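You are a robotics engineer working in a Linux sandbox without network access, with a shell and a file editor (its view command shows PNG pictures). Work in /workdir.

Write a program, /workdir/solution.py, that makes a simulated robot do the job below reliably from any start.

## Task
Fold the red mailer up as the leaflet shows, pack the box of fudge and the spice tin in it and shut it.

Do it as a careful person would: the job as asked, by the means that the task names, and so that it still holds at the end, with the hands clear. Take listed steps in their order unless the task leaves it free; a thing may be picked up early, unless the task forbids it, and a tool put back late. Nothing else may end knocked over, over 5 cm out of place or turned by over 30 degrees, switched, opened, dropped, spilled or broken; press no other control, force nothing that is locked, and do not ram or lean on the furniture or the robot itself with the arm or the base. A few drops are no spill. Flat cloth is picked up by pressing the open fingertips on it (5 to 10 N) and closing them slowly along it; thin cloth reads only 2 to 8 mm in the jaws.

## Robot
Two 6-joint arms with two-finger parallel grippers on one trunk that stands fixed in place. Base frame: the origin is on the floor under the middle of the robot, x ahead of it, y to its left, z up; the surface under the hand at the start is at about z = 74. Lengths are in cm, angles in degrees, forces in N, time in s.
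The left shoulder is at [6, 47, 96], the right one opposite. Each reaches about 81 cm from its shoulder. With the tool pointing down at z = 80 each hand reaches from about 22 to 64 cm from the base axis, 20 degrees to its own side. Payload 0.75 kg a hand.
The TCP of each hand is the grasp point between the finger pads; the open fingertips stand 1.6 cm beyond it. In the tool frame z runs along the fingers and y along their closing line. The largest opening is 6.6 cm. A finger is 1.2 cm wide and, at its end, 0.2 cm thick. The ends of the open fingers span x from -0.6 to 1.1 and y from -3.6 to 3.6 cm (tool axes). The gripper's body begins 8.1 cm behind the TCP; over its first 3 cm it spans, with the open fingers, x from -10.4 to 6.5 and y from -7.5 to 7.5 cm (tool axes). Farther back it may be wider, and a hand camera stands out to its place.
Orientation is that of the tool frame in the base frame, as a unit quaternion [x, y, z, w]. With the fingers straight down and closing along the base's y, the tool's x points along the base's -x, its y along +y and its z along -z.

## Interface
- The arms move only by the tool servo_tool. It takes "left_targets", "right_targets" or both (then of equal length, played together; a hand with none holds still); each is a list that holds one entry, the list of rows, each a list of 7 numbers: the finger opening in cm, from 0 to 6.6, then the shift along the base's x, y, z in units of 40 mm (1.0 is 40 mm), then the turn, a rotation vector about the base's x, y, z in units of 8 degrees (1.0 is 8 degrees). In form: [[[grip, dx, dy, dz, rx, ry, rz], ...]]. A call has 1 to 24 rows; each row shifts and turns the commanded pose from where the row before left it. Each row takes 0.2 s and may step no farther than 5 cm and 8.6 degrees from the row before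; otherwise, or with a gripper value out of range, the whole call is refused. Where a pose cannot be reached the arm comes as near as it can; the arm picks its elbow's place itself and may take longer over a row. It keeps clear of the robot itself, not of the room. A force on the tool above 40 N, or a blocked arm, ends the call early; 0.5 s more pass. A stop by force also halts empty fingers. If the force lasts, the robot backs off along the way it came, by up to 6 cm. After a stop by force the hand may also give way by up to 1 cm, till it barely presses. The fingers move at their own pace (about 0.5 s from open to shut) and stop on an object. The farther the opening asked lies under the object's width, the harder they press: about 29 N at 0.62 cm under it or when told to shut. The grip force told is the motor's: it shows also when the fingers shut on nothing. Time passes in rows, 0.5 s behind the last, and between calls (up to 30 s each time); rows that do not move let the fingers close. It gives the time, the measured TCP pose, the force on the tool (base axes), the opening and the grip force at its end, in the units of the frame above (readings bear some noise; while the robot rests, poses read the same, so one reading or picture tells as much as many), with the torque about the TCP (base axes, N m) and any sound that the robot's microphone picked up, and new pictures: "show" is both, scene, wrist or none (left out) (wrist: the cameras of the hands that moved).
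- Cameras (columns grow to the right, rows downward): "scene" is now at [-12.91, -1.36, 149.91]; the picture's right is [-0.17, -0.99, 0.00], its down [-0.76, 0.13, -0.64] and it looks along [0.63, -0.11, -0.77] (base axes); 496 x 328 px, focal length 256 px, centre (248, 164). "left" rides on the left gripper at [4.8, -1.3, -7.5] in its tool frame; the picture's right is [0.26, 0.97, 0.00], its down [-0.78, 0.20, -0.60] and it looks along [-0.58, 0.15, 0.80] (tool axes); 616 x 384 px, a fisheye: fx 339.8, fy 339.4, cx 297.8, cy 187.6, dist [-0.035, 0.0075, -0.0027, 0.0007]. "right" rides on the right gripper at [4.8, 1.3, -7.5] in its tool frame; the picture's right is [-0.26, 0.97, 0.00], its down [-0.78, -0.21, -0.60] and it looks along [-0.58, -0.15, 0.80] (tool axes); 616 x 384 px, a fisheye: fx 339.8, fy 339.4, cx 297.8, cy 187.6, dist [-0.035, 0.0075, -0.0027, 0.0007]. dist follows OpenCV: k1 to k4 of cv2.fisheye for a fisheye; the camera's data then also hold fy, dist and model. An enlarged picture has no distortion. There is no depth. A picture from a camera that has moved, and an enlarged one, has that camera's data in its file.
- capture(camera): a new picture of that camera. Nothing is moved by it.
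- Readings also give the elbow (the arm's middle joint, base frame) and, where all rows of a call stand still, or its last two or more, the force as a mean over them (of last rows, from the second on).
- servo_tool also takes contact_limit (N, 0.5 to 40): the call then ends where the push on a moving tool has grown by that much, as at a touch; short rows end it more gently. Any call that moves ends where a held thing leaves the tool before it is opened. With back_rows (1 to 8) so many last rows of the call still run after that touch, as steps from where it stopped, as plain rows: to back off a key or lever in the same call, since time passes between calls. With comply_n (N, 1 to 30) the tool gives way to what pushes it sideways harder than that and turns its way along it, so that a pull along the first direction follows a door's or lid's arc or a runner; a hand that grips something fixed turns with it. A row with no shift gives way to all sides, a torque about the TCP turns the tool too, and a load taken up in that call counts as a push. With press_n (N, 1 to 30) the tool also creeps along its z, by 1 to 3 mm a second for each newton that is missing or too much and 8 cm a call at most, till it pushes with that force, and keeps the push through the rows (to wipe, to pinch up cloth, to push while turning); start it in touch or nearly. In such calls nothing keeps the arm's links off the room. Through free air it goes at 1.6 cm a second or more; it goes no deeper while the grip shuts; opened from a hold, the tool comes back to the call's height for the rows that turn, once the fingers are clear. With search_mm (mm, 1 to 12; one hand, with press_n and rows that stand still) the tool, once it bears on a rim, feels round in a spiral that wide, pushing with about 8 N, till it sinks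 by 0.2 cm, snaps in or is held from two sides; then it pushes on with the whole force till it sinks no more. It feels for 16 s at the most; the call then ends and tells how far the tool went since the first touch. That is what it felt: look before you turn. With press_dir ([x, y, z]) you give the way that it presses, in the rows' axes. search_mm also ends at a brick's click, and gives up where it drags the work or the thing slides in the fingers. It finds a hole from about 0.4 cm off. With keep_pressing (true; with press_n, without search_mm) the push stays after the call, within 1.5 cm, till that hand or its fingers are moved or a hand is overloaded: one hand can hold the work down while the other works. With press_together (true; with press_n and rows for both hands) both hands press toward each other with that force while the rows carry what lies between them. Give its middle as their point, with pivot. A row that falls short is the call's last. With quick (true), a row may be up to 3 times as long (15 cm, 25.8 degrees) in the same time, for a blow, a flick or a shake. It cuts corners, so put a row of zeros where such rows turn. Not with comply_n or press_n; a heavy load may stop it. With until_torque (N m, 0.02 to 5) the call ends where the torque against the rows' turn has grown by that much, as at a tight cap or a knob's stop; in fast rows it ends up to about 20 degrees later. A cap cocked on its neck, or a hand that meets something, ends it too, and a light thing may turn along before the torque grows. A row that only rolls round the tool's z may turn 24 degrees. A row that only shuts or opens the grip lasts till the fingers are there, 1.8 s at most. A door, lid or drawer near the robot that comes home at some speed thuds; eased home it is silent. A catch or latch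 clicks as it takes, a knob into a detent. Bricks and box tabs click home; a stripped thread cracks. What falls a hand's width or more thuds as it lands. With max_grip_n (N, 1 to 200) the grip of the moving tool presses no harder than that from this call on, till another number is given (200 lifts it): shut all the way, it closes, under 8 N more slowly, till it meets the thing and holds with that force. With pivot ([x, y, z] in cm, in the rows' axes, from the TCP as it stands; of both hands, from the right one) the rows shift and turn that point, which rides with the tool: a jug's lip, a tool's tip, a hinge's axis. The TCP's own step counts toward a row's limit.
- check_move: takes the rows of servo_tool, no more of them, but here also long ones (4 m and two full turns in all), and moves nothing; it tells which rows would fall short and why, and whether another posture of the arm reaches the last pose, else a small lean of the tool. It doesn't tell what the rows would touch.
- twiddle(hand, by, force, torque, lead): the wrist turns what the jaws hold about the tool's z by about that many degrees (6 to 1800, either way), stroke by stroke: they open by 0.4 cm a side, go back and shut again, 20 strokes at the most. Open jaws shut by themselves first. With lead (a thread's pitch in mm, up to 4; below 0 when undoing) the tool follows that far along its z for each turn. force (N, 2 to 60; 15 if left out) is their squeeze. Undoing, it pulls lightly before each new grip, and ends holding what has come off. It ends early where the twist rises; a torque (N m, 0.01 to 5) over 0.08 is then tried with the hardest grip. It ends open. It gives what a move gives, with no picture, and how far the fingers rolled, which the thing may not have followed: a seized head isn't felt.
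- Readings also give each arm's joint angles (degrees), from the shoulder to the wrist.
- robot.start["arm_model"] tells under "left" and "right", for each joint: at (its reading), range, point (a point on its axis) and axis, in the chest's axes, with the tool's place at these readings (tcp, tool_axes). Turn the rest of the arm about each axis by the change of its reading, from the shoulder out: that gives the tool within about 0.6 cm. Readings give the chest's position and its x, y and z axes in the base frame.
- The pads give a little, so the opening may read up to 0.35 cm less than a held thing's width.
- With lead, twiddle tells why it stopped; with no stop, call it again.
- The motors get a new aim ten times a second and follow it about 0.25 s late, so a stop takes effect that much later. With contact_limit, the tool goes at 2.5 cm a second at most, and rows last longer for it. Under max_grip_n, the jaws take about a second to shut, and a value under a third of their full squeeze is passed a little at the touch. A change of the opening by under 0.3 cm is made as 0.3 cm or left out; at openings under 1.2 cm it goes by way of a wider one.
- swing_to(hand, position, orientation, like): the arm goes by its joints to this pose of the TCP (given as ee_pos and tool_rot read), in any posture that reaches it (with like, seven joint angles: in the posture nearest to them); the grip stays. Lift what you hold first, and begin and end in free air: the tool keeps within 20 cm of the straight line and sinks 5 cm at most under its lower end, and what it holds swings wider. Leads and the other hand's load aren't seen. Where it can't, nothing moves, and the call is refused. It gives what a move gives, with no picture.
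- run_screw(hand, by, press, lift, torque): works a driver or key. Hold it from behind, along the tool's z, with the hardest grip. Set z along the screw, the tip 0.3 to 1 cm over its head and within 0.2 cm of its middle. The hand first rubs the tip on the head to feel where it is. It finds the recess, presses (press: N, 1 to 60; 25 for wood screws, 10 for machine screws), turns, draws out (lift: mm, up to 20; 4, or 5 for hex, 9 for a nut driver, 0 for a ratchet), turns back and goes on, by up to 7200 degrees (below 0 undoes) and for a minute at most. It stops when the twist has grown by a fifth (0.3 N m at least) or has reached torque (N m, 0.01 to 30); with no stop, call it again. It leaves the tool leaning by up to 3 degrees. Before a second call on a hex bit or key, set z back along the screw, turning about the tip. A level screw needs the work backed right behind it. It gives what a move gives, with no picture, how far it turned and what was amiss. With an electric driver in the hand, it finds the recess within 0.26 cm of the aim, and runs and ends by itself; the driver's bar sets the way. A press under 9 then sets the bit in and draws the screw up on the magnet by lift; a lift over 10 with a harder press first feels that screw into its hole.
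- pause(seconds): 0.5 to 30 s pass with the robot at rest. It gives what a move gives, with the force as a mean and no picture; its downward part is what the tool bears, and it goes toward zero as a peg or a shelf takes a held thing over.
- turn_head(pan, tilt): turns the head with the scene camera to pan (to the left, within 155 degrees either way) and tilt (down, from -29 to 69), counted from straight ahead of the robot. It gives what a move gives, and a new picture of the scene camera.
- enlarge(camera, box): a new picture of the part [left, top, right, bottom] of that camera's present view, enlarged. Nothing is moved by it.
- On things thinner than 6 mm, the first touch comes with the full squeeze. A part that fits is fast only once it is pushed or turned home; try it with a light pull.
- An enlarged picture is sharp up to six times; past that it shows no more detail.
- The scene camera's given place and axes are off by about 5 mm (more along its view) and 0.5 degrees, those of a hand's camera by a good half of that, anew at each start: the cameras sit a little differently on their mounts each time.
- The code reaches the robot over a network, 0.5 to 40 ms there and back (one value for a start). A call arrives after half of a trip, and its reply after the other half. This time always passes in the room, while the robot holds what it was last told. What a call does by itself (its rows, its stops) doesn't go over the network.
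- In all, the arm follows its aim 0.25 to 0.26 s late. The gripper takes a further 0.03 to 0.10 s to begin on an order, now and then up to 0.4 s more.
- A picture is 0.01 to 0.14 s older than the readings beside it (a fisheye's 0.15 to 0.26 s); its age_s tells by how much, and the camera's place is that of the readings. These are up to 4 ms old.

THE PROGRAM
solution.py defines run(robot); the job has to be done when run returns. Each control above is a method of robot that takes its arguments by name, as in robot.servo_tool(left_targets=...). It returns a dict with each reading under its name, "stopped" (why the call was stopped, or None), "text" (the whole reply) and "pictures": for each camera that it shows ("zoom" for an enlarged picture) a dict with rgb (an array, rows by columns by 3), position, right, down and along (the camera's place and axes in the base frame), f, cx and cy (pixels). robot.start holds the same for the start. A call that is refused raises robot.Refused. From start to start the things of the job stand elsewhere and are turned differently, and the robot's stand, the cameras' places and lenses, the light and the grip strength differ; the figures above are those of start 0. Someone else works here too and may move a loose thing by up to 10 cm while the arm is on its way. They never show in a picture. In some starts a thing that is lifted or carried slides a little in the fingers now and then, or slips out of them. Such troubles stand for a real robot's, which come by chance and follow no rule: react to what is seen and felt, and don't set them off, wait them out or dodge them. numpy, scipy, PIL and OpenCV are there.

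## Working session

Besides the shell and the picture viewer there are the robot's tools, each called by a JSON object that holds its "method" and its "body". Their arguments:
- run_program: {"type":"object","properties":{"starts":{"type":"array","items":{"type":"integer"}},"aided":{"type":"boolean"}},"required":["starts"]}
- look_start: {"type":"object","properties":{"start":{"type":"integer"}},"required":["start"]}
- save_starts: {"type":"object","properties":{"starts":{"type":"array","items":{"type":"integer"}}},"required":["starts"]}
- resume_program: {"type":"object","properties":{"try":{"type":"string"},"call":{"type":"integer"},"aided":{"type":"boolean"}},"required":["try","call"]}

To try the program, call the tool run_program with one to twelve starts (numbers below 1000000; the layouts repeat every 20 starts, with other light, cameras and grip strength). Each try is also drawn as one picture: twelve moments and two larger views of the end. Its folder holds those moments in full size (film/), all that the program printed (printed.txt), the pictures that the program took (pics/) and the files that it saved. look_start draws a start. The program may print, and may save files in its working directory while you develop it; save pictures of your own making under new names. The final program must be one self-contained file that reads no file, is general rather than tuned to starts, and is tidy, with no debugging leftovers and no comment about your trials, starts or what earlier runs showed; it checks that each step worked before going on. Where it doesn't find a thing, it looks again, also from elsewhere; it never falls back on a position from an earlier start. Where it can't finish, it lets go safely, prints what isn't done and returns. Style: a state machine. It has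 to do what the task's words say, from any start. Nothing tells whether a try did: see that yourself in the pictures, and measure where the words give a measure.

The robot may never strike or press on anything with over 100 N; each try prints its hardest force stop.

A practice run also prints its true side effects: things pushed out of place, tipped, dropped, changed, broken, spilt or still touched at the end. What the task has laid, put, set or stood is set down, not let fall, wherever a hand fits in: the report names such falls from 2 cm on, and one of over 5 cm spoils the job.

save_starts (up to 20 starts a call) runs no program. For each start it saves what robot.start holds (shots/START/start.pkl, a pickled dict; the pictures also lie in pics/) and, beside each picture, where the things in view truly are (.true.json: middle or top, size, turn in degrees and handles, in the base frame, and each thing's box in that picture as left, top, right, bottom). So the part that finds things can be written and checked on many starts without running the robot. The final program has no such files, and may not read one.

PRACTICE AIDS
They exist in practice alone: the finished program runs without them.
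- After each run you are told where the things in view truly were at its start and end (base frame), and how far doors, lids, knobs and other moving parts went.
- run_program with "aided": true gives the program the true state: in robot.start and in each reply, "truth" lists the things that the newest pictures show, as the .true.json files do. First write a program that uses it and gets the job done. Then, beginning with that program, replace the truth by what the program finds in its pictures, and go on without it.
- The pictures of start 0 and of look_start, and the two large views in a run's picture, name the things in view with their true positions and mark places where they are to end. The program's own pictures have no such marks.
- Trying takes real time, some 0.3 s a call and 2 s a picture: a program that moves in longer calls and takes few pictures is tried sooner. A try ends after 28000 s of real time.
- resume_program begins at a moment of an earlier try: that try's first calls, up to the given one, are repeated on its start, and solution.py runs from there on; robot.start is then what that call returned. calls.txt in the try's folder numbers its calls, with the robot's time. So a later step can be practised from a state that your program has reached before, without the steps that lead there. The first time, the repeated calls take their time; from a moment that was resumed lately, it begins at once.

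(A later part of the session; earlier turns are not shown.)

```bash
cd /workdir; cat src/i_fold.py src/f_poses.py
```

```text
# --------------------------------------------------------------------------
# Folding the walls
# --------------------------------------------------------------------------
class Folding(Moves):
    """Moves on the walls and their ears."""

    def edge_height(self, fold):
        return fold.length * sind(max(0.0, min(edge_angle(self.mailer, fold), 90.0)))

    def lift_edge(self, hand, fold, last, force):
        """Press a pad against a panel's edge and rise with it to an angle; says whether the edge came along."""
        m, arm, clear = self.mailer, self.rig[hand], self.edge_height(fold)
        first, inward = np.degrees(np.arcsin(clear / fold.length)), -m.axes @ [*fold.out, 0.0]
        contact = finger_at(m, fold, first, 0.0, min(1.2, clear - 0.3))
        self.rig.line(hand, moved(contact, 0.5 * UP - 0.9 * inward), moved(contact, 0.1 * UP - 0.7 * inward), step=0.5, free=True)
        if clear < 0.9:
            self.rig.press(hand, 3.0, -UP, rows=9)
        level = arm.pose[0][2]

        def drawn_in(height):
            return fold.length * cosd(first) - np.sqrt(fold.length**2 - min(clear + height, 0.95 * fold.length) ** 2)

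        self.rig.nudge(hand, ((contact[0] - arm.pose[0]) @ inward + force / 8) * inward)
        for _ in range(24):
            risen, felt = arm.pose[0][2] - level, -arm.force @ inward
            print(f"      risen {risen:.2f} ahead {(arm.pose[0] - contact[0]) @ inward - drawn_in(risen):.2f} F {f1(arm.force,0)}")  # dev
            if (arm.pose[0] - contact[0]) @ inward > drawn_in(risen) + 1.5 + min(1.2, clear):
                break
            if clear + risen > fold.length * sind(last) - 0.2:
                self.note("lifted")
                return True
            step = (0.5 if risen < 1.5 else 0.8) * (felt > 0.8 * force - 1)
            follow = drawn_in(risen + step) - drawn_in(risen)
            self.rig.nudge(hand, step * UP + (follow + np.clip((force - felt) / 12, -0.3, 0.5)) * inward)
        self.note("slipped")
        return False

    def let_edge_go(self, hand, fold):
        arm, out = self.rig[hand], self.mailer.axes @ [*fold.out, 0.0]
        self.rig.line(hand, moved(arm.pose, ((finger_at(self.mailer, fold, 0, 1.6)[0] - arm.pose[0]) @ out) * out), step=0.8, free=True)

    def pry(self, hand, fold):
        """Bend a flat panel up just enough for a pad to get below its edge."""
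        for attempt in range(7):
            if self.rig[hand].tips[2] > TABLE + 6:
                self.come_down({hand: finger_at(self.mailer, fold, 0.0, 0.8)}, above=1.5)
            elif attempt:
                self.rig.line(hand, moved(finger_at(self.mailer, fold, 0.0, 1.0), 1.5 * UP), step=1.5, free=True)
            self.look(hand, loose={fold.name: 8} if self.mailer.angles[fold.name] else {})
            if self.edge_height(fold) > 0.9:
                return
            lifted = self.lift_edge(hand, fold, 40, fold.force)
            self.let_edge_go(hand, fold)
            self.expect({fold.name: 15.0 if lifted else 5.0})
            if lifted:
                return
        raise Trouble(f"could not lift the edge of the panel '{fold.name}'")

    def get_under(self, hand, fold, angle):
        """Raise a pried panel on a pad."""
        for _ in range(4):
            ready = finger_at(self.mailer, fold, edge_angle(self.mailer, fold), 1.0)
            self.rig.line(hand, moved(ready, 0.5 * UP), step=1.5, free=True)
            self.look(hand, loose={fold.name: 8})
            pried = self.edge_height(fold) > 0.9
            lifted = self.lift_edge(hand, fold, angle, 4.5 if pried else fold.force)
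            if lifted and pried:
                return
            self.let_edge_go(hand, fold)
            self.expect({fold.name: max(self.mailer.angles[fold.name], 18.0 if lifted else 5.0)})
        raise Trouble(f"could not get under the panel '{fold.name}'")

    def crease(self, hand, fold, angle, seconds):
        """Fold a pried panel well over, hold it there so that the crease sets, and let it come back."""
        self.get_under(hand, fold, 48)
        m, rest = self.mailer, 0.6 * (angle - 13)
        depth = min(1.3, fold.length * sind(55) - (self.rig[hand].pose[0] - finger_at(m, fold, 0)[0])[2])
        self.rig.follow({hand: [finger_at(m, fold, a, 0.0, np.interp(a, [55, 80], [max(0.6, depth), 1.3]))
                                for a in (*range(57, int(angle) - 3, 6), angle)]}, settle=2)
        self.rig.call("pause", seconds=seconds)
        self.note("creased")
        back = [(a, 0.0) for a in np.arange(angle - 10, rest, -14)] + [(rest, 0.6), (rest, 1.2)]
        self.rig.follow({hand: [finger_at(m, fold, a, gap, 1.3) for a, gap in back]}, free=True)
        self.rise(hand)
        self.expect({fold.name: rest + 4})

    def pinch_front_wall(self, side):
        hand, (ready, *pinch) = HAND_OF[side], front_pinch(self.mailer, side)
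        self.come_down({hand: ready}, above=0.0)
        self.rig.line(hand, *pinch, step=0.5, settle=4, max_grip_n=200)
        self.note("wall pinched")
        self.check_pinch(hand, "the front wall", 1)
        self.expect({"front": FRONT_REST})

    def fold_front_ear(self, side):
        """Sweep a front ear round with one finger, pinch it to the wall for a moment and let it come back upright."""
        hand, sweep = HAND_OF[side], ear_sweep(self.mailer, side)
        self.come_down({hand: sweep[0]}, above=0.0)
        self.rig.follow({hand: through(sweep[:-1], 0.7)})
        self.rig.line(hand, sweep[-1], step=0.5, settle=1, max_grip_n=200)
        self.note("ear pinched")
        self.check_pinch(hand, "the front ear", 2)
        self.rig.line(hand, *sweep[-2:3:-1], step=1.0, free=True)
        self.rise(hand)
        self.expect({"front ear " + side: 94.0})
        self.note("ear left")

    def release_front_wall(self, side):
        hand = HAND_OF[side]
        self.rig.line(hand, *front_pinch(self.mailer, side)[1::-1], step=0.7, free=True)
        self.rise(hand)

    def pinch_back_ears(self, pinches):
        """pinches: for each side, the spot and the hand's lean."""
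        poses = {HAND_OF[side]: back_ear_pinch(self.mailer, side, *pinch) for side, pinch in pinches.items()}
        self.come_down({hand: moved(pose, -0.6 * MIRROR[hand] * self.mailer.axes[:, 0], 3.2) for hand, pose in poses.items()}, above=0.0, height=84.0)
        self.rig.follow({hand: through([self.rig[hand].target, pose], 0.2) for hand, pose in poses.items()}, settle=3, max_grip_n=200)
        self.note("ears pinched")
        for side in pinches:
            self.check_pinch(HAND_OF[side], "the back ear", 1)
            self.expect({"back ear " + side: 90.0})

    def turn_back_wall(self, hands, goal, within, limit):
        """Turn the back wall up by pinched ears until it is seen at an angle; the table keeps the base from turning along."""
        m, turned = self.mailer, 0.0
        poses = {hand: self.rig[hand].target for hand in hands}
        for _ in range(4):
            lack = goal - self.mailer.angles["back"]
            if abs(lack) < within:
                return
            step = min(lack, limit - turned)
            angles = turned + np.linspace(0, step, 2 + int(abs(step) / 3))[1:]
            self.rig.follow({hand: [round_back_crease(m, pose, angle) for angle in angles] for hand, pose in poses.items()}, settle=1)
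            turned += step
            self.expect({"back": goal - 1})
            self.note("back wall")
            self.look(loose={"back": 6})
        if abs(goal - self.mailer.angles["back"]) > 3 * within:
            raise Trouble("could not raise the back wall")

    def clamp_ears(self):
        """From astride them, clamp the right ears: that holds the mailer and its back wall."""
        m, arm = self.mailer, self.rig["right"]
        self.push_down("right", 3)
        self.rig.line("right", moved(arm.pose, 0.8 * UP), astride(m, "R", 1.2, 1.2), astride(m, "R", 0.8, 1.2), step=0.4, free=True)
        self.clamp("right")
        self.check_pinch("right", "the ears", 1)
        self.expect({"back ear R": 90.0, "front ear R": 90.0})

    def raise_side(self, side):
        """Bend a side up against the ears and fold the strip at its top over, so that both creases set."""
        hand, fold = HAND_OF[side], SIDE_WALLS[side]
        self.pry(hand, fold)
        self.get_under(hand, fold, 40)
        m = self.mailer
        self.rig.follow({hand: [side_push(m, side, a, 10, 35, np.interp(a, [3, 45], [1.0, 1.5]), 0.0, np.interp(a, [50, 80], [4.6, OPEN]))
                                for a in np.arange(3, 88, 3)]})
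        self.note("upright")
        steps = ((78, 7, 26, 1.5), (68, 4, 19, 1.5), (66, 4, 18, 3.3), (66, 4, 18, 5.1), (78, 5, 19, 5.1), (90, 7, 22, 5.1))
        self.rig.line(hand, *[side_push(m, side, *step, 0.0, OPEN) for step in steps], step=0.5)
        self.note("raised")
        self.rig.follow({hand: [side_push(m, side, 92, top, 34, 5.1, -0.15, OPEN) for top in np.arange(12, 103, 5)]})
        self.rig.call("pause", seconds=5)
        self.note("top folded")
        back = ((88, 88, 24, 0), (82, 76, 20, 0), (76, 66, 18, 0), (70, 58, 16, 0), (62, 52, 15, 0), (54, 50, 14, 0), (48, 48, 13, 0.8))
        self.rig.follow({hand: [side_push(m, side, *angles, 5.1, gap, OPEN) for *angles, gap in back]}, free=True)
        self.rise(hand, height=90.0)
        self.expect({"outer " + side: 88.0, "top " + side: 45.0, "inner " + side: 18.0, "front ear " + side: 93.0, "back ear " + side: 93.0})
        self.note("side raised")

    def roll_side(self, side):
        """Push a creased side upright and roll its inner wall over the ears."""
        m, hand = self.mailer, HAND_OF[side]
        self.come_down({hand: side_roll(m, side, 50, 50, 15, 3.0, 18, OPEN, 2.5)}, above=0.0, height=88.0)
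        self.rig.line(hand, *[side_roll(m, side, *angles, 3.0, 18, OPEN, 0.3) for angles in ((50, 50, 15), (65, 54, 18), (78, 58, 21), (91, 62, 23))], step=0.5)
        steps = ((70, 25, 3.0, 18), (86, 32, 3.3, 16), (93, 41, 4.0, 12), (95, 50, 5.2, 6))
        self.rig.line(hand, *[side_roll(m, side, 91, *step) for step in steps], side_foot(m, side, 4.2), step=0.4)
        self.note("down")
        self.touch(hand)
        for opening in (2.6, 1.8, 1.2):
            self.rig.line(hand, side_foot(m, side, opening), step=0.1)
        self.note("rolled")

    def seat_wall(self, side, heard):
        """Drag a rolled inner wall down between the pads till its tabs click; heard counts the clicks before the roll."""
        hand = HAND_OF[side]
        rig, arm = self.rig, self.rig[hand]
        for squeeze, height in ((9, 2.4), (12, 2.8), (16, 3.4), (7, 3.4), (12, 3.8), (16, 4.2), (16, 4.2)):
            if rig.clicks > heard:
                break
            loose = arm.width + 0.5
            rig.line(hand, moved(arm.pose, 0, loose), moved(arm.pose, (TABLE + height - arm.tips[2]) * UP, loose), step=0.4)
            rig.follow({hand: [moved(arm.target, 0, SHUT)]}, settle=6, max_grip_n=squeeze)
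            self.note("squeezed")
            rig.line(hand, moved(arm.target, (height - 0.4) * (0.2 * toward_shoulder(hand, arm.tips) - UP)), step=0.3)
            self.note("dragged")
        if rig.clicks == heard:
            raise Trouble(f"the tabs of the {hand} wall did not click")
        self.expect({f"{name} {side}": 90.0 for name in ("outer", "top", "inner", "front ear", "back ear")} | {"front": 89.0, "back": 89.0})


# --------------------------------------------------------------------------
# Hand poses on the mailer m; level vectors and spots are in its own axes
# --------------------------------------------------------------------------
HAND_OF = {"L": "left", "R": "right"}
OTHER = {"left": "right", "right": "left", "L": "R", "R": "L"}

Fold = namedtuple("Fold", "name hinge out length camera lean opening force")
FRONT_WALL = Fold("front", (3.5, -5.4), (0, -1), 6.5, (-1, 0), (8, -9), OPEN, 12.5)
FRONT_EDGE = FRONT_WALL._replace(lean=(1, -11))
BACK_EARS = {side: Fold("back ear " + side, (s * 8.48, 7.2), (s, 0), 4.97, (0, -1), (13 * s, 0), 3.2, 8) for side, s in SIDES.items()}
SIDE_WALLS = {side: Fold("inner " + side, (s * 15.33, -0.5), (s, 0), 6.95, (0, 1), (9 * s, -3), 4.6, 10) for side, s in SIDES.items()}

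Pin = namedtuple("Pin", "hand spot lean roll")
FRONT_PINS = Pin("left", (2.5, 3.3), (-20, 20), 270), Pin("left", (-4.0, 3.3), (-20, 20), 270)
EAR_PINS = {"R": Pin("left", (-4.0, 2.0), (-18, 0), 345), "L": Pin("right", (4.0, 2.0), (18, 0), 195)}

FRONT_CREASE, EAR_CREASE, FRONT_REST, BACK_HALFWAY, FLAP_ANGLE = 149.0, 162.0, 86.0, 37.0, 114.0
FIRST_PINCHES = {"L": ((1.8, 3.2), 18), "R": ((1.8, 3.2), 5)}
SECOND_PINCH = (3.2, 3.1), 30

SWEEP = ((4.0, -2.8, 1.5), (4.0, -0.8, 2.0), (3.9, 0.8, 3.6), (3.2, 2.2, 5.0), (1.8, 3.3, 5.0), (0.2, 3.6, 5.0),
         (-1.4, 3.1, 5.0), (-2.4, 2.2, 3.6), (-2.9, 1.2, 2.0), (-2.9, 0.3, SHUT))
EAR_SWEEP = ((4.0, -2.1, SHUT), (4.0, -0.4, 1.2), (3.9, 0.8, 2.2), (3.2, 2.2, 3.6), (1.8, 3.3, 4.7), (0.2, 3.6, 5.0),
             (-1.4, 3.1, 4.5), (-2.4, 2.2, 3.5), (-2.9, 1.2, 2.0), (-2.9, 0.3, SHUT))
LEAVING = (*SWEEP[8:3:-1], (7.0, 3.0, 5.0))
FLAP_SWEEP = ((4.8, -2.8, 1.5), (4.8, -0.8, 2.0), (4.8, 1.4, 4.0), (4.5, 3.3, 6.0), (3.4, 4.7, OPEN), (1.8, 5.1, OPEN), (0.0, 4.8, 6.2))
FLAP_SPOT, TUCKED = 0.5, 67

PAD = TIP - [0.0, 0.0, 0.65]
PITCH = 13.0
PACKED = {FUDGE: (-3.3, 0.45, 9.0), TIN: (3.5, 0.4, -9.0)}


def toward_shoulder(hand, point):
    return unit((SHOULDER[hand] - point) * [1, 1, 0])


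def frame(m, lean, closing, camera):
    return hand_frame(*(m.axes @ [*vector, 0.0] for vector in (lean, closing, camera)))


def carried(pose, m, place):
    """A pose that rides with the mailer from m to another place."""
    turn = place.axes @ m.axes.T
    return place.at(0, 0) + turn @ (pose[0] - m.at(0, 0)), turn @ pose[1], pose[2]


def pinning(m, pin):
    """Shut fingertips on the base."""
    return tips_at(m.at(*pin.spot, CARD), frame(m, pin.lean, (-sind(pin.roll), cosd(pin.roll)), (cosd(pin.roll), sind(pin.roll))))


def finger_at(m, fold, angle, gap=0.0, depth=0.0):
    """The outer finger bears on a panel that stands at an angle.

    The fingertip reaches past the panel's edge by depth; gap keeps the pad away from the panel.
    """
    out, R = m.axes @ [*fold.out, 0.0], frame(m, fold.lean, fold.out, fold.camera)
    along, face = out * cosd(angle) + UP * sind(angle), out * sind(angle) - UP * cosd(angle)
    point = m.at(*fold.hinge, CARD / 2) + fold.length * along + CARD / 2 * face
    if angle < 90 - np.dot(fold.lean, fold.out):
        point = point + depth * R[:, 2] + gap * out
    else:
        point = point - depth * along + gap * face
    return tips_at(point, R, fold.opening, out)


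def edge_angle(m, fold):
    """How steeply the line from a crease to the free edge beyond it rises."""
    R, t = m.panel_poses()[fold.name]
    edge = R @ [*(np.array(fold.hinge) + fold.length * np.array(fold.out)), 0.0] + t - m.at(*fold.hinge, CARD / 2)
    return np.degrees(np.arctan2(edge[2], edge @ m.axes @ [*fold.out, 0.0]))


def sweep_round(crease, out, ahead, R, steps):
    """One finger sweeps a panel round its crease, from `out` through `ahead`, and pinches it flat."""
    return [tips_at(crease + a * out + b * ahead, R, opening, ahead) for a, b, opening in steps]


def ear_sweep(m, side, steps=EAR_SWEEP):
    """The sweep of a front ear, which ends pinched to the standing wall."""
    s, (U, V, _) = SIDES[side], m.axes.T
    up, inward = UP * sind(FRONT_REST) - V * cosd(FRONT_REST), V * sind(FRONT_REST) + UP * cosd(FRONT_REST)
    R = from_rotvec((90 - FRONT_REST) * U) @ frame(m, (s * 13, 0), (0, 1), (-s, 0))
    return sweep_round(m.at(s * 8.48, -5.4, CARD / 2) + 3.0 * up, s * U, inward, R, steps)


def front_pinch(m, side):
    """Open astride the front wall, nearly shut, and shut on it."""
    return ear_sweep(m, side, ((-2.9, 1.8, 3.3), (-2.9, 0.75, 1.5), (-2.9, 0.0, SHUT)))


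def back_ear_pinch(m, side, spot, lean):
    """A spot of a back ear between the fingertips; spot counts up the wall and away from it."""
    along, height = rot_z(m.angles["back"])[:2, :2] @ spot
    return tips_at(m.at(SIDES[side] * 8.48, 5.4 + along, CARD / 2 + height), frame(m, (0, lean), (1, 0), (0, -SIDES[side])))


def round_back_crease(m, pose, angle):
    hinge, turn = m.at(0, 5.4, CARD / 2), from_rotvec(angle * m.axes[:, 0])
    return hinge + turn @ (pose[0] - hinge), turn @ pose[1], pose[2]


def astride(m, side, height, opening, inward=0.0):
    """A finger on each side of the line where a side's ears stand."""
    return tips_at(m.at(SIDES[side] * (8.48 - inward), 1.5, height), frame(m, (0, -18), (1, 0), (0, 1)), opening)


def side_frame(m, side, lean, back=-9.0):
    return frame(m, (SIDES[side] * lean, back), (1, 0), (0, 1))


def side_point(m, side, outer, top, inner, reach, gap=0.0):
    """A point on the outside of a side's inner wall, `reach` from its crease."""
    total = outer + top + inner
    links = ((6.5, outer), (0.69, outer + top), (reach, total), (CARD / 2 + gap, total - 90))
    out, height = sum(length * np.array([cosd(angle), sind(angle)]) for length, angle in links)
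    return m.at(SIDES[side] * (8.83 + out), -0.5, CARD / 2 + height)


def side_push(m, side, outer, top, inner, depth, gap=0.0, opening=4.6):
    """The outer finger bears on a side's edge, or on its face once that is steep enough."""
    lean, out = np.interp(outer, [0, 60], [9, 16]), SIDES[side] * m.axes[:, 0]
    R = side_frame(m, side, lean, np.interp(outer, [0, 50], [-3, -9]))
    if outer + top + inner < 90 - lean:
        point = side_point(m, side, outer, top, inner, 6.26) + depth * R[:, 2] + gap * out
    else:
        point = side_point(m, side, outer, top, inner, 6.26 - depth, gap)
    return tips_at(point, R, opening, out)


def side_roll(m, side, outer, top, inner, reach, lean, opening=None, gap=0.0):
    """The inner finger bears on the inner wall; the other one stays on the outer wall unless an opening is given."""
    point, out = side_point(m, side, outer, top, inner, reach, gap), SIDES[side] * m.axes[:, 0]
    opening = opening or (m.at(SIDES[side] * 9.1, 0) - point) @ out / cosd(lean)
    return tips_at(point, side_frame(m, side, lean), opening, -out)


def side_foot(m, side, opening):
    """Astride a rolled side, the outer pad at its foot."""
    return tips_at(m.at(SIDES[side] * 9.05, -0.5, 0.75), side_frame(m, side, 2), opening, SIDES[side] * m.axes[:, 0])


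def wall_pinch(m, side, height, opening):
    """Astride a finished side wall."""
    return tips_at(m.at(SIDES[side] * 8.48, -0.5, height), side_frame(m, side, 0), opening)


def wall_top(m):
    """The fingertips on top of the right wall, clear of the lid's way."""
    return tips_at(m.at(8.65, -1.5, 6.8), frame(m, (25, 0), (1, 0), (0, 1)), 0.6)


def wing_sweep(m, side, steps):
    """The sweep of a wing, with the fingers coming nearly level from its side."""
    s, (R, t) = SIDES[side], m.panel_poses()["lid"]
    out, up, ahead = s * R[:, 0], R[:, 1], R[:, 2]
    tool = tool_frame(-out * sind(72) - up * cosd(72), ahead)
    return sweep_round(R @ [s * 7.75, 18.2, 0] + t, out, ahead, tool if tool[2, 0] < 0 else tool @ rot_z(180), steps)


def lid_frame(m, lean):
    """Tool axes for the left hand over the lid; lean is toward the back."""
    return from_rotvec(-lean * m.axes[:, 0]) @ frame(m, (-18, 0), (0, 1), (1, 0))


def flap_sweep(m):
    """A pose beside the flap, then the sweep."""
    R, t = m.panel_poses()["lid"]
    sweep = sweep_round(R @ [FLAP_SPOT, 22.38, 0] + t, R[:, 1], R[:, 2], lid_frame(m, 0), FLAP_SWEEP)
    return [moved(sweep[0], -9 * R[:, 0]), *sweep]


def wedge(m, lid, flap=FLAP_ANGLE):
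    """One fingertip on the folded flap and the other on the back of the lid."""
    poses = m.changed(angles={"lid": lid, "flap": flap}).panel_poses()
    front, ridge = (R @ [FLAP_SPOT, v, -CARD / 2] + t for (R, t), v in ((poses["flap"], 25.9), (poses["lid"], 22.38)))
    R, normal = lid_frame(m, -min(16.0, lid / 3)), poses["lid"][0][:, 2]
    return tips_at(front, R, min(OPEN, abs((ridge - front) @ normal / (R[:, 1] @ normal))), -m.axes[:, 1])


def on_lid(m, lid, reach, lean, opening=OPEN):
    """The open hand with its rear fingertip on the lid."""
    R, t = m.changed(angles={"lid": lid}).panel_poses()["lid"]
    return tips_at(R @ [FLAP_SPOT, 11.9 + reach, -CARD / 2] + t, lid_frame(m, lean), opening, m.axes[:, 1])


def side_view(m):
    """The left hand's camera sees the box from its side."""
    return tips_at(m.at(-20.0, 0.0, 9.0), frame(m, (-12, 0), (0, 1), (-1, 0)), OPEN)


def lid_front(m):
    return tips_at(m.at(0, -3.6, 6.8), lid_frame(m, 5))


def grasp_at(item, pitch, opening=OPEN):
    """The pads beside an item's middle; the fisheye is on its +x side and the hand leans the other way."""
    R = hand_frame(-pitch * item.R[:, 0], item.R[:, 1], item.R[:, 0])
    return item.p - R @ PAD, R, opening


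def packed(m, goods, back=0.0):
    """An item just over its place in the box, tilted so that the hand leans away from the near wall."""
    u, v, tilt = PACKED[goods]
    return Item(goods, m.at(u, v - back, CARD + goods.height / 2 + 0.4), m.axes @ rot_y(tilt) @ rot_z(90))
```

```bash
cd /workdir; cat src/g_plan.py; cat dev/aid.py dev/aid2.py dev/watchdog.py dev/l.sh dev/fk.sh
```

```text
# --------------------------------------------------------------------------
# Choosing where on the table each stage of the job is done
# --------------------------------------------------------------------------
Stage = namedtuple("Stage", "poses angles card supports")
EASY = 2.0
ORIGIN = Mailer(0.0, 0.0, 0.0)


def card_points(m):
    return m.edges(m.at(0, 0, 50))[0][::4]


def build_stages():
    """For each stage, with the mailer at the origin: key poses, the creases at its start, the card's extent, spots that bear a load."""
    flat = ORIGIN
    front = flat.changed(angles={"front": FRONT_REST})
    eared = front.changed(angles={name: 100.0 for name in PANELS if "ear" in name})
    half, walled = eared.changed(angles={"back": BACK_HALFWAY}), eared.changed(angles={"back": 90.0})
    box = flat.changed(angles={name: 90.0 for name in PANELS if name.split()[0] in ("front", "back", "outer", "top", "inner")})

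    def stage(shapes, folds=(), left=(), right=()):
        spots = [np.add(fold.hinge, (fold.length + 0.5) * np.array(fold.out)) for fold in folds] + [(-7, -4), (7, -4), (-7, 4), (7, 4)]
        return Stage([("left", pose) for pose in left] + [("right", pose) for pose in right], shapes[0].angles,
                     np.concatenate([card_points(m) for m in shapes]), np.array([flat.at(*spot) for spot in spots]))

    def lifted(pose, by=8.0):
        return [pose, moved(pose, by * UP)]

    def prying(fold):
        return [moved(finger_at(flat, fold, 0, 1.6), 0.3 * UP), moved(finger_at(flat, fold, 0, 0.8), 9 * UP)]

    def creasing(fold, angle):
        return prying(fold) + [finger_at(flat, fold, a, 0, 1.3) for a in (angle, 130, 110, 80)] + [moved(finger_at(flat, fold, 85, 1.2, 1.3), 5 * UP)]

    def sweeping(side):
        return lifted(ear_sweep(flat, side)[0], 6) + ear_sweep(flat, side)[2::2]

    def holding(side):
        return lifted(front_pinch(flat, side)[0], 6)

    def halfway(side):
        return lifted(round_back_crease(flat, back_ear_pinch(flat, side, *FIRST_PINCHES[side]), BACK_HALFWAY + 1), 6)

    def back_ear(side):
        return (creasing(BACK_EARS[side], EAR_CREASE) + lifted(pinning(flat, EAR_PINS[OTHER[side]]))
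                + lifted(back_ear_pinch(flat, side, *FIRST_PINCHES[side]), 7) + halfway(side)[:1])

    def siding(side):
        pushes = ((30, 10, 38, 1.6), (60, 10, 33, 2.2), (90, 7, 22, 5.1, 0, OPEN), (92, 60, 34, 5.1, 0, OPEN), (92, 102, 34, 5.1, 0, OPEN))
        return prying(SIDE_WALLS[side]) + [side_push(flat, side, *push) for push in pushes] + lifted(side_foot(flat, side, 4.2), 10)

    def winging(side):
        return wing_sweep(box, side, ((8.5, 2.5, 5.0), (8.0, -2.8, 1.5), *SWEEP[::2]))

    second = back_ear_pinch(half, "L", *SECOND_PINCH)
    packing = [moved(grasp_at(packed(box, goods, back), PITCH, goods.width + 0.7), height * UP)
               for goods in PACKED for height, back in ((0, 0), (7.3, 2))]
    return {
        "front wall": stage([flat, front], [FRONT_WALL], [pose for pin in FRONT_PINS for pose in lifted(pinning(flat, pin))],
                            prying(FRONT_EDGE) + creasing(FRONT_WALL, FRONT_CREASE) + holding("R")),
        "left front ear": stage([front], left=sweeping("L") + holding("L"), right=holding("R")),
        "right front ear": stage([front], left=holding("L"), right=sweeping("R")),
        "back ears": stage([eared, half], BACK_EARS.values(), back_ear("L") + holding("L"), back_ear("R")),
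        "left side": stage([half, walled], [SIDE_WALLS["L"]],
                           halfway("L") + lifted(second, 5) + lifted(round_back_crease(flat, second, 56), 10) + siding("L"),
                           halfway("R") + lifted(astride(flat, "R", CARD, 3.0, 0.4), 10)),
        "right side": stage([walled.changed(angles={"outer L": 90.0})], [SIDE_WALLS["R"]], lifted(wall_pinch(flat, "L", 0.8, 3.0)), siding("R")),
        "pack left": stage([box], left=packing),
        "pack right": stage([box], right=packing),
        "lid": stage([box], left=winging("L") + flap_sweep(box) + [wedge(box, 48), wedge(box, TUCKED), on_lid(box, 88, 6.8, 6), lid_front(box), side_view(box)],
                     right=winging("R") + [wall_top(box)]),
    }


STAGES = build_stages()
PLACES = [(x, y, yaw) for x in np.arange(27.0, 42.0, 0.5) for y in np.arange(-4.0, 17.0, 2) for yaw in np.arange(-110.0, -34.0, 5)]


def laid(points, place):
    """Points given for the mailer at the origin, for the mailer at a place."""
    return points @ place.axes.T + [place.x, place.y, 0.0]


def apart(a, b):
    """A rough length of the way from one place of the mailer to another."""
    return np.hypot(a.x - b.x, a.y - b.y) + 0.2 * abs(wrap(a.yaw - b.yaw))


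class Plan:
    """A place of the mailer for each stage, and ways between places."""

    def __init__(self, rig, room):
        self.rig, self.room, self.places = rig, room, {}
        last = Mailer(32.0, 6.0, -70.0)
        for name in STAGES:
            last = self.places[name] = self.best_place(name, last)

    def card_gap(self, points):
        """How far the card keeps from the things on the table and from the robot; what lies flat passes below its platform."""
        return min(self.room.gap(points), (points[:, 0] - PLATFORM_EDGE + 6.0 * (points[:, 2] < TABLE + 1)).min())

    def ease(self, name, place, enough=-np.inf):
        """The least of a stage's margins at a place, roughly in cm; the search ends once it is below `enough`."""
        stage = STAGES[name]
        ease = min(EASY, self.card_gap(laid(stage.card, place)) + 0.3, 0.5 - self.room.past_edge(laid(stage.supports, place)).max())
        for hand, pose in stage.poses:
            if ease < enough:
                break
            pose = carried(pose, ORIGIN, place)
            q = self.rig[hand].joints(*pose[:2])
            if q is None:
                return -9.0
            ease = min(ease, joint_margin(q) / 4, platform_gap((*forward(hand, q), pose[2])) - 0.6, self.room.gap(hand_cloud(pose)))
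        return ease

    def best_place(self, name, near):
        best, score = near, self.ease(name, near)
        for place in sorted((Mailer(*place) for place in PLACES), key=lambda place: apart(place, near)):
            cost = 0.2 + 0.05 * apart(place, near)
            if EASY - cost < score:
                break
            value = self.ease(name, place, score + cost) - cost
            if value > score:
                best, score = place, value
        return best

    def suits(self, name, m):
        """Whether a stage can be done where the mailer lies."""
        return self.ease(name, m) > min(1.2, self.ease(name, self.places[name]) - 0.5)

    def way(self, m, goal, holds=()):
        """Places on a way, bowed round what stands on the table, that the (hand, pose) in holds can follow."""
        change, card = np.array([goal.x - m.x, goal.y - m.y, wrap(goal.yaw - m.yaw)]), card_points(Mailer(0, 0, 0, m.angles))
        count = int(np.ceil(max(np.hypot(*change[:2]) / 0.7, abs(change[2]) / 2.0, 2)))

        def bowed(bow):
            return [m.changed(f * change + 4 * f * (1 - f) * np.array(bow)) for f in np.linspace(0, 1, count + 1)]

        def cost(bow):
            places = bowed(bow)[1:-1:1 + count // 12]
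            crowding = np.mean([max(0.0, 1.5 - self.card_gap(laid(card, place))) ** 2 for place in places])
            stuck = sum(not self.rig[hand].can_reach([carried(pose, m, place) for place in places], 1.0) for hand, pose in holds)
            return crowding + 100 * stuck + 0.01 * np.linalg.norm(bow)

        return bowed(min(((x, y, f * change[2]) for x in (0, -1.5, -3, -6) for y in (0, -4, 4) for f in (0, -0.25, 0.25)), key=cost))

    def swept(self, m):
        """The map cells that the card or the fingers will pass low over."""
        outlines = []
        for name, stage in STAGES.items():
            goal = self.places[name]
            shapes = [corners for place in self.way(Mailer(m.x, m.y, m.yaw, stage.angles), goal) for corners in place.corners()]
            shapes += [cloud[cloud[:, 2] < TABLE + 3.0] for _, pose in stage.poses for cloud in [hand_cloud(carried(pose, ORIGIN, goal))]]
            outlines += [cv2.convexHull(points[:, :2].astype("f4"))[:, 0] for points in shapes if (points[:, 2] < TABLE + 3.0).any()]
            m = goal
        return footprint(outlines)

# ---- development aids
import os, pickle, json
np.set_printoptions(precision=2, suppress=True, linewidth=220)
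NUM=int(os.getcwd().split('start')[-1].split('_')[0]) if 'start' in os.getcwd() else 0
NAMES={'front wall':'front','back wall':'back','lid':'lid','tuck flap':'flap'}
for _w,_s in (('left','L'),('right','R')):
    for _a,_b in (('back ear','back ear'),('front ear','front ear'),('outer wall','outer'),('wall top','top'),('inner wall','inner'),('lid wing','wing')): NAMES[f'{_w} {_a}']=f'{_b} {_s}'
def truth(r): return {NAMES.get(t['name'].replace('red mailer ',''),t['name']):t for t in (r or {}).get('truth',[])}
def true_mailer(r):
    T=truth(r); m=T['red mailer']; return Mailer(*m['centre'][:2],m['yaw'],{n:t['now'] for n,t in T.items() if 'now' in t})
SEEN={}
def f1(v,n=1): return '('+' '.join(f'{x:.{n}f}' for x in np.atleast_1d(v))+')'
def report(r,tag=''):
    T=truth(r); o=tag
    if 'red mailer' in T:
        m=T['red mailer']; M=(*m['centre'],m['yaw'],m['tilt'])
        if SEEN.get('M')!=M: o+=f" || M={M}"; SEEN['M']=M
    for n in sorted(T):
        if 'now' in T[n] and abs(T[n]['now']-SEEN.get(n,0))>0.6: o+=f" | {n} {T[n]['now']}"; SEEN[n]=T[n]['now']
    print(o)
def say(rig,tag='',hands=HANDS):
    o=f"{tag} t={rig.time}"
    for h in hands:
        a=rig[h]; p=a.tips
        if np.linalg.norm(p-SEEN.get(h,0))>0.12 or abs(a.width-SEEN.get(h+'g',0))>0.15:
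            o+=f" | {h[0]} {f1(p-[0,0,TABLE],2)} e{f1(a.pose[0]-a.target[0],2)} F{f1(a.force,0)} g{a.width:.2f}"; SEEN[h]=p; SEEN[h+'g']=a.width
    return o

_report=report
def report(r,tag=''):
    T=truth(r)
    for n in ('box of fudge','spice tin'):
        if n in T:
            M=(*T[n]['centre'],T[n].get('yaw'),T[n].get('tilt'))
            if SEEN.get(n)!=M: tag+=f' || {n[-3:]}={M}'; SEEN[n]=M
    _report(r,tag)
def _note(self,tag):
    o=say(self.rig,tag)
    if tag in globals().get('PICTURES',()) or globals().get('PICTURES')=='all': self.eyes.zoom(self.mailer.at(0,4,3),17)
    report(self.rig.reply,o)
_look=Moves.look
def _look2(self,*hands,**k):
    old=self.mailer
    try: _look(self,*hands,**k)
    finally:
        m=self.mailer; sh,cnt,mis=getattr(self.eyes,'last',([],[],0)); T=truth(self.rig.reply); M=T.get('red mailer')
        o=f"   look {''.join(h[0] for h in hands)} {m.x:.2f} {m.y:.2f} {m.yaw:.1f} moved {m.x-old.x:.2f} {m.y-old.y:.2f} {m.yaw-old.yaw:.1f} n={cnt} mis={mis:.2f} "+' '.join(f1(s[:3],2) for s in sh[1:])
        if M: o+=f" ERR {m.x-M['centre'][0]:.2f} {m.y-M['centre'][1]:.2f} {wrap(m.yaw-M['yaw']):.1f}"
        o+=' '+', '.join(f"{n} {m.angles[n]:.0f}/{T.get(n,{}).get('now','?')}" for n in k.get('loose') or {})
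        report(self.rig.reply,o)
Moves.note=_note; Moves.look=_look2
CALLS=[0]
class _P(pickle.Pickler):
    def persistent_id(self,o):
        if o is FUDGE: return 'FUDGE'
        if o is TIN: return 'TIN'
        if o is ROBOT: return 'ROBOT'
        if isinstance(o,type) and globals().get(o.__name__) is o: return o.__name__
class _U(pickle.Unpickler):
    def persistent_load(self,pid): return globals()[pid]
def mark(J,tag):
    rig=J.rig; rig.call('pause',seconds=0.5); t=rig.reply['t']; m=J.mailer
    print('#### MARK',tag,'t',t,'call',CALLS[0],'wall',round(time.time()-T0),'cpu',round(time.process_time()),m and f1([m.x,m.y,m.yaw]),flush=True); rig.reply=None
    with open(f'/workdir/dev/state/{NUM}_{t:.1f}.pkl','wb') as f: _P(f).dump((J,tag,CALLS[0]))
import time, glob, functools
T0=time.time()
def _marked(f):
    @functools.wraps(f)
    def g(self):
        if self.room and not globals().pop('RESUMED',0): mark(self,f.__name__)
        return f(self)
    return g
STATES=[n for n,f in vars(Job).items() if callable(f) and f.__doc__ and f.__doc__[0].islower()]
for _n in STATES: setattr(Job,_n,_marked(getattr(Job,_n)))
def run(robot):
    global ROBOT,RESUMED
    ROBOT=robot; t=robot.start['t']
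    if t==0: J=Job(Rig(robot))
    else:
        f=min(glob.glob(f'/workdir/dev/state/{NUM}_*.pkl'),key=lambda f: abs(float(f.split('_')[-1][:-4])-t)); print('resuming',f,t)
        J,tag,CALLS[0]=_U(open(f,'rb')).load(); J.rig.reply=robot.start; RESUMED=1
        for a in J.rig.arms.values(): a.read(robot.start)
        if 'on_resume' in globals(): on_resume(J)
        first=J.survey
        def again():
            del J.survey
            return getattr(J,tag)
        J.survey=again
    J.run(); print('END t',J.rig.time,'calls',CALLS[0],'wall',round(time.time()-T0))
_call=Rig.call
def _logged(self,tool,**a):
    r=_call(self,tool,**a); CALLS[0]+=1
    odd=[l for l in r.get('text','').split('\n') if l.strip() and not any(l.startswith(k) for k in ('t:','left_','right_','chest','head','left joints','right joints','picture','stops so far')) and 'it has an f, cx' not in l and l.strip()!='taken']
    if odd or globals().get('VERBOSE'):
        hs=[h for h in HANDS if h+'_targets' in a]
        print(f"   [{tool} t={r.get('t')} rows={len(a[hs[0]+'_targets'][0]) if hs else 0}]",*[f"{h[0]} tips={self[h].tips} F={self[h].force} g={self[h].width}" for h in hs],*['\n      >> '+l[:400] for l in odd])
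    return r
Rig.call=_logged
_survey=Job.survey
@functools.wraps(_survey)
def _survey2(self):
    n=_survey(self); m=self.mailer
    report(self.rig.reply,f'surveyed {f1([m.x,m.y,m.yaw],2)} '+' '.join(f1([*i.p[:2],i.yaw]) for i in self.items.values()))
    print('   places',{k:f1([p.x,p.y,p.yaw],0)+f'{self.plan.ease(k,p):.1f}' for k,p in self.plan.places.items()})
    print('   zero',*[f1(self.rig[h].zero)+f1(self.rig[h].base) for h in HANDS])
    return n
Job.survey=_survey2
_recover=Job.recover
def _recover2(self):
    import traceback,sys
    print('   at',' > '.join(f'{f.name}' for f in traceback.extract_tb(sys.exc_info()[2])[1:] if f.name not in('g','_look2')))
    self.note('trouble')
    if globals().get('STOP'): raise SystemExit
    _recover(self)
Job.recover=_recover2

# ---- development watchdog
import signal, faulthandler, sys, traceback
_run=run
def run(robot):
    real=sys.stdout; sys.stdout=open('log.txt','w',buffering=1)
    limit=globals().get('WALL',900)
    def boom(*a): raise TimeoutError('wall limit')
    try:
        signal.signal(signal.SIGALRM,boom); signal.alarm(limit)
    except ValueError: print('no alarm')
    try: faulthandler.dump_traceback_later(limit+90,exit=True,file=open('hang.txt','w'))
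    except Exception as e: print('no faulthandler',e)
    try: _run(robot)
    except BaseException: traceback.print_exc(file=sys.stdout)
    finally:
        signal.alarm(0); faulthandler.cancel_dump_traceback_later()
        if 'finish' in globals(): finish()
    sys.stdout.close(); sys.stdout=real
#!/bin/bash
# l.sh RUNDIR [from-mark [to-mark]]: log without noise
f=/workdir/runs/$1/log.txt
if [ -n "$3" ]; then sed -n "/MARK $2/,/MARK $3/p" $f; elif [ -n "$2" ]; then sed -n "/MARK $2/,\$p" $f; else cat $f; fi | grep -v -e '^  File' -e '^ t=[0-9.]*$' -e '^    [a-zA-Z~^(]' -e '^     *[~^]' -e '^      risen' -e '   touch' -e 'height corr' -e 'held thing left' -e '^   .servo_tool' | sed -e 's/ e([-0-9. ]*)//g' -e 's/ mis=0.0[0-9]//' -e 's/\.0, /, /g' | cut -c1-${W:-220}
#!/bin/bash
# fk.sh A B: fake runs in two processes
cd /workdir
OMP_NUM_THREADS=1 timeout 560 python3 dev/fake.py "$1" > /tmp/fa.txt 2>&1 &
OMP_NUM_THREADS=1 timeout 560 python3 dev/fake.py "$2" > /tmp/fb.txt 2>&1
wait; cat /tmp/fa.txt /tmp/fb.txt | cut -c1-200
```

```bash
cd /workdir; W=260 dev/l.sh 046_start23 pack_goods shut_lid; sed -n '/MARK pack_goods/,/MARK shut_lid/p' runs/046_start23/log.txt | grep -n -e heard -e "height corr" -e servo_tool | cut -c1-250
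```

```text
#### MARK pack_goods t 872.4 call 519 wall 2397 cpu 18 (34.9 12.5 -85.6)
   seen (46.15 43.52 74.95) (-155.5) off (0.28 0.50 -6.85)
   seen (46.71 43.66 74.95) (-155.4) off (0.37 0.19 -2.47)
on table t=883.2 | l (46.69 43.73 0.69) F(-6 0 10) g6.53 | r (30.91 -21.84 20.13) F(1 1 1) g2.38 | inner R 98.8
gripped t=888.0 | l (46.68 43.79 0.96) F(2 0 0) g4.82 || dge=(45.7, 43.9, 75, 25, 0)
   in hand (0.27 0.00 0.95) -> ('(0.05 0.13 1.70)', '(0.6 0.1 -0.2)')
   look l 34.97 12.45 -85.5 moved 0.05 -0.06 0.1 n=[181, 29] (-0.27 0.32 -1.03) ERR 0.27 -0.45 -0.5 lid 1/0, back 88/89.3 || dge=(33, 16, 82.8, -175, 9)
   in hand (0.05 0.13 1.70) -> ('(-0.13 0.29 1.50)', '(0.1 -1.0 0.7)')
set down t=906.3 | l (35.60 16.28 0.80) F(-1 0 4) g4.82 | r (30.90 -21.89 20.32) F(1 1 -0) g2.38 || dge=(35.7, 16.3, 75.6, -176, 8) || M=(35.7, 13.2, 74.1, -88, 0)
      >> heard: crack
packed t=910.5 | l (34.57 15.01 9.17) F(0 0 -3) g5.64 || dge=(35.7, 16.4, 75.2, -176, 0)
   look  35.90 12.84 -89.0 moved 0.93 0.39 -3.6 n=[165]  ERR 0.20 -0.36 -1.0 lid 1/0, back 88/89.3
   seen (61.49 41.69 74.95) (-36.1) off (-0.58 0.70 -6.39)
   seen (61.51 41.61 74.95) (-36.1) off (0.06 -0.13 -2.31)
on table t=931.2 | l (61.92 41.63 0.35) F(-2 2 17) g6.60
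gripped t=935.6 | l (61.63 41.53 0.36) F(2 -1 0) g5.48 | r (30.88 -21.90 20.45) F(0 0 -1) g2.38 || tin=(61.2, 41.5, 75, -13, 0)
   in hand (0.25 0.00 0.95) -> ('(0.20 0.19 0.98)', '(0.2 0.9 -0.0)')
   look l 35.90 12.82 -88.7 moved 0.00 -0.02 0.3 n=[185, 28] (0.14 0.27 -0.41) ERR 0.20 -0.38 -0.7 lid 1/0, back 88/89.3 || tin=(34.5, 9.6, 82.2, 27, 9)
   in hand (0.20 0.19 0.98) -> ('(0.35 0.16 1.10)', '(-0.4 -1.4 -0.0)')
set down t=959.1 | l (36.53 9.82 1.09) F(1 -2 3) g5.48 || dge=(35.6, 16.1, 75.2, -175, 0) || tin=(36.3, 9.7, 75.6, 27, 8) || M=(35.6, 12.8, 74.1, -87, 0)
packed t=963.6 | l (35.15 11.19 8.65) F(1 -2 -1) g6.24 || dge=(35.4, 16.8, 75.2, -177, 0) || tin=(36.2, 9.9, 75.2, 28, 0) || M=(35.5, 13, 74.1, -87, 0)
   look  35.72 12.58 -87.8 moved -0.17 -0.24 0.9 n=[184]  ERR 0.22 -0.42 -0.8 lid 1/0, back 88/89.4
#### MARK shut_lid t 975.3 call 573 wall 2562 cpu 21 (35.7 12.6 -87.8)
2:   height corrected by (1.55)
4:   height corrected by (-0.26)
12:   [servo_tool t=908.0 rows=5] l tips=[35.64 16.4  74.73] F=[ 0.5 -0.4  0.9] g=5.64 
13:      >> heard: crack
16:   height corrected by (0.89)
18:   height corrected by (-0.20)
```

```bash
cd /workdir; W=260 dev/l.sh 046_start31 pack_goods shut_lid;  W=260 dev/l.sh 046_start36 pack_goods shut_lid
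```

```text
#### MARK pack_goods t 804.9 call 471 wall 2203 cpu 18 (40.8 0.3 -91.0)
carried t=820.2 | l (38.98 6.52 4.08) F(-2 4 0) g0.85 | r (30.90 -21.69 19.86) F(1 1 -1) g2.39 || M=(39.6, -1.9, 74.5, -90, 0) | back 89.1 | top L 83.5
   look  39.49 -1.87 -90.2 moved -0.01 0.13 -0.2 n=[241]  ERR -0.11 0.03 -0.2  || M=(39.6, -1.9, 74.1, -90, 0)
   seen (45.65 -30.84 74.95) (-57.8) off (-0.17 0.20 -5.54)
   seen (45.62 -30.83 74.95) (-57.7) off (0.06 -0.04 -2.37)
on table t=847.8 | l (30.84 31.88 19.96) F(2 -1 1) g3.04 | r (46.12 -30.80 0.23) F(-1 3 13) g6.59
gripped t=852.2 | r (45.84 -30.97 0.27) F(1 1 0) g5.09 || dge=(45.6, -31.1, 75, -58, 0)
   in hand (0.17 0.00 0.95) -> ('(0.10 0.14 0.95)', '(-0.1 0.7 -0.3)')
   look r 39.50 -1.83 -90.1 moved 0.01 0.04 0.0 n=[202, 35] (0.15 -0.46 -0.23) ERR -0.10 0.07 -0.1 lid -1/0.1, back 89/89.1 || dge=(38.1, 1.2, 83, 0, 9) | inner L 95.8
   in hand (0.10 0.14 0.95) -> ('(0.09 0.11 0.88)', '(-0.8 -0.4 -0.6)')
set down t=865.3 | l (30.78 31.91 20.07) F(1 -2 -1) g3.04 | r (40.36 1.70 0.78) F(-2 -2 9) g5.09 || dge=(40.1, 1.7, 75.7, 0, 10) || M=(39.7, -1.9, 74.1, -91, 0)
packed t=869.8 | r (39.24 0.46 9.01) F(4 4 -1) g5.89 || dge=(40.1, 1.8, 75.2, -1, 0) || M=(39.7, -1.9, 74.1, -92, 0)
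   look  39.54 -1.77 -91.6 moved 0.04 0.07 -1.5 n=[259]  ERR -0.16 0.13 0.4 lid -1/0.1, back 89/89.2
   seen (51.90 -41.75 74.95) (67.4) off (-0.10 -0.83 -6.20)
   seen (52.01 -41.73 74.95) (67.4) off (0.05 0.11 -2.20)
on table t=890.3 | l (30.79 31.88 20.19) F(0 -0 -0) g3.04 | r (52.19 -41.53 0.36) F(-3 -2 16) g6.61
gripped t=894.8 | r (52.04 -41.57 0.38) F(2 0 -0) g5.49 || tin=(51.7, -41.5, 75, -54, 0)
   in hand (0.22 0.00 0.95) -> ('(0.15 0.06 0.98)', '(-0.2 2.2 0.0)')
   look r 39.56 -1.74 -91.6 moved 0.02 0.02 0.0 n=[206, 20] (-0.06 -0.21 -0.29) ERR -0.14 0.16 0.4 lid -1/0.1, back 89/89.2 || tin=(38, -4.8, 82.9, -123, 9)
   in hand (0.15 0.06 0.98) -> ('(0.29 0.10 0.96)', '(0.4 -1.4 0.0)')
set down t=916.7 | r (39.99 -4.68 1.29) F(-4 -7 6) g5.47 || dge=(40.1, 2.1, 75.2, -1, 0) || tin=(39.9, -4.4, 75.9, -123, 9) || M=(39.7, -1.7, 74.1, -92, 0)
packed t=921.0 | r (38.92 -3.58 9.17) F(0 -0 -2) g6.25 || dge=(40.2, 2.4, 75.2, -2, 0) || tin=(39.9, -4.4, 75.2, -123, 0) || M=(39.7, -1.4, 74.1, -92, 0)
   look  39.58 -1.35 -92.0 moved 0.02 0.39 -0.5 n=[253]  ERR -0.12 0.05 -0.0 lid -1/0.1, back 89/89.3
#### MARK shut_lid t 932.8 call 536 wall 2419 cpu 21 (39.6 -1.3 -92.0)
#### MARK pack_goods t 944.4 call 546 wall 2506 cpu 21 (36.7 7.8 -85.8)
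   seen (39.78 45.41 74.95) (-153.8) off (-0.18 0.38 -6.18)
   seen (40.11 45.58 74.95) (-153.8) off (0.33 0.13 -2.35)
on table t=954.9 | l (39.97 45.51 0.54) F(-4 -0 8) g6.60 | r (30.91 -21.89 19.93) F(2 2 0) g2.38 | inner R 99.0
gripped t=959.6 | l (39.92 45.65 0.76) F(-1 -1 1) g4.90 || dge=(40.3, 45, 75, 25, 0)
   in hand (0.15 0.00 0.95) -> ('(0.01 0.09 1.31)', '(0.2 -0.6 -0.4)')
   look l 36.75 7.73 -85.8 moved 0.04 -0.05 -0.0 n=[195, 29] (-0.18 0.22 -0.79) ERR -0.25 0.23 0.2 lid -0/0, back 89/89.1 || dge=(35.7, 10.5, 82.9, -176, 9)
   in hand (0.01 0.09 1.31) -> ('(0.07 0.25 1.25)', '(-0.3 -0.5 0.1)')
set down t=977.5 | l (37.44 11.38 0.57) F(-1 0 10) g4.91 | r (30.86 -21.90 20.08) F(2 0 -0) g2.38 || dge=(38, 10.7, 75.6, -176, 7) || M=(38, 7.8, 74.1, -88, 0)
packed t=982.0 | l (36.27 10.37 8.33) F(-1 0 -2) g5.69 || dge=(38.1, 10.6, 75.2, -177, 0) || M=(38.1, 7.5, 74.1, -88, 0)
   look  37.76 7.74 -87.8 moved 1.01 0.01 -2.0 n=[237]  ERR -0.34 0.24 0.2 lid -1/0.1, back 89/?
   seen (27.34 49.32 74.95) (-174.8) off (-0.67 0.54 -5.95)
   seen (27.36 49.38 74.95) (-174.8) off (-0.02 -0.02 -2.45)
on table t=1003.5 | l (27.08 49.35 0.24) F(1 1 12) g6.60 | r (30.87 -21.89 20.23) F(0 1 -0) g2.38
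gripped t=1008.0 | l (26.80 49.34 0.49) F(3 0 -0) g5.49 || tin=(28, 48.7, 75, 98, 0)
   in hand (-0.19 0.00 0.95) -> ('(-0.19 -0.04 1.03)', '(-0.2 3.9 0.0)')
   look l 37.80 7.77 -87.8 moved 0.04 0.03 -0.0 n=[186, 31] mis=0.11 (0.04 0.18 -0.40) ERR -0.30 0.27 0.2 lid -1/0.1, back 90/89.3 || tin=(36.7, 3.6, 83, -85, 10)
   in hand (-0.19 -0.04 1.03) -> ('(-0.15 0.12 1.04)', '(-0.3 -0.0 0.0)')
set down t=1025.8 | l (38.98 4.68 1.10) F(2 -4 5) g5.49 || dge=(38, 10.4, 75.2, -177, 0) || tin=(38.8, 4, 75.8, -85, 11) || M=(38, 7.2, 74.1, -88, 0)
packed t=1030.3 | l (37.56 6.42 8.21) F(2 -3 -2) g6.27 || dge=(37.8, 11.5, 75.2, -179, 0) || tin=(38.6, 4.6, 75.2, -86, 0) || M=(37.9, 7.5, 74.1, -87, 0)
   look  37.57 7.78 -87.1 moved -0.23 0.01 0.7 n=[234]  ERR -0.33 0.28 -0.1 lid -1/0.1, back 89/?
#### MARK shut_lid t 1042.1 call 599 wall 2661 cpu 24 (37.6 7.8 -87.1)
```

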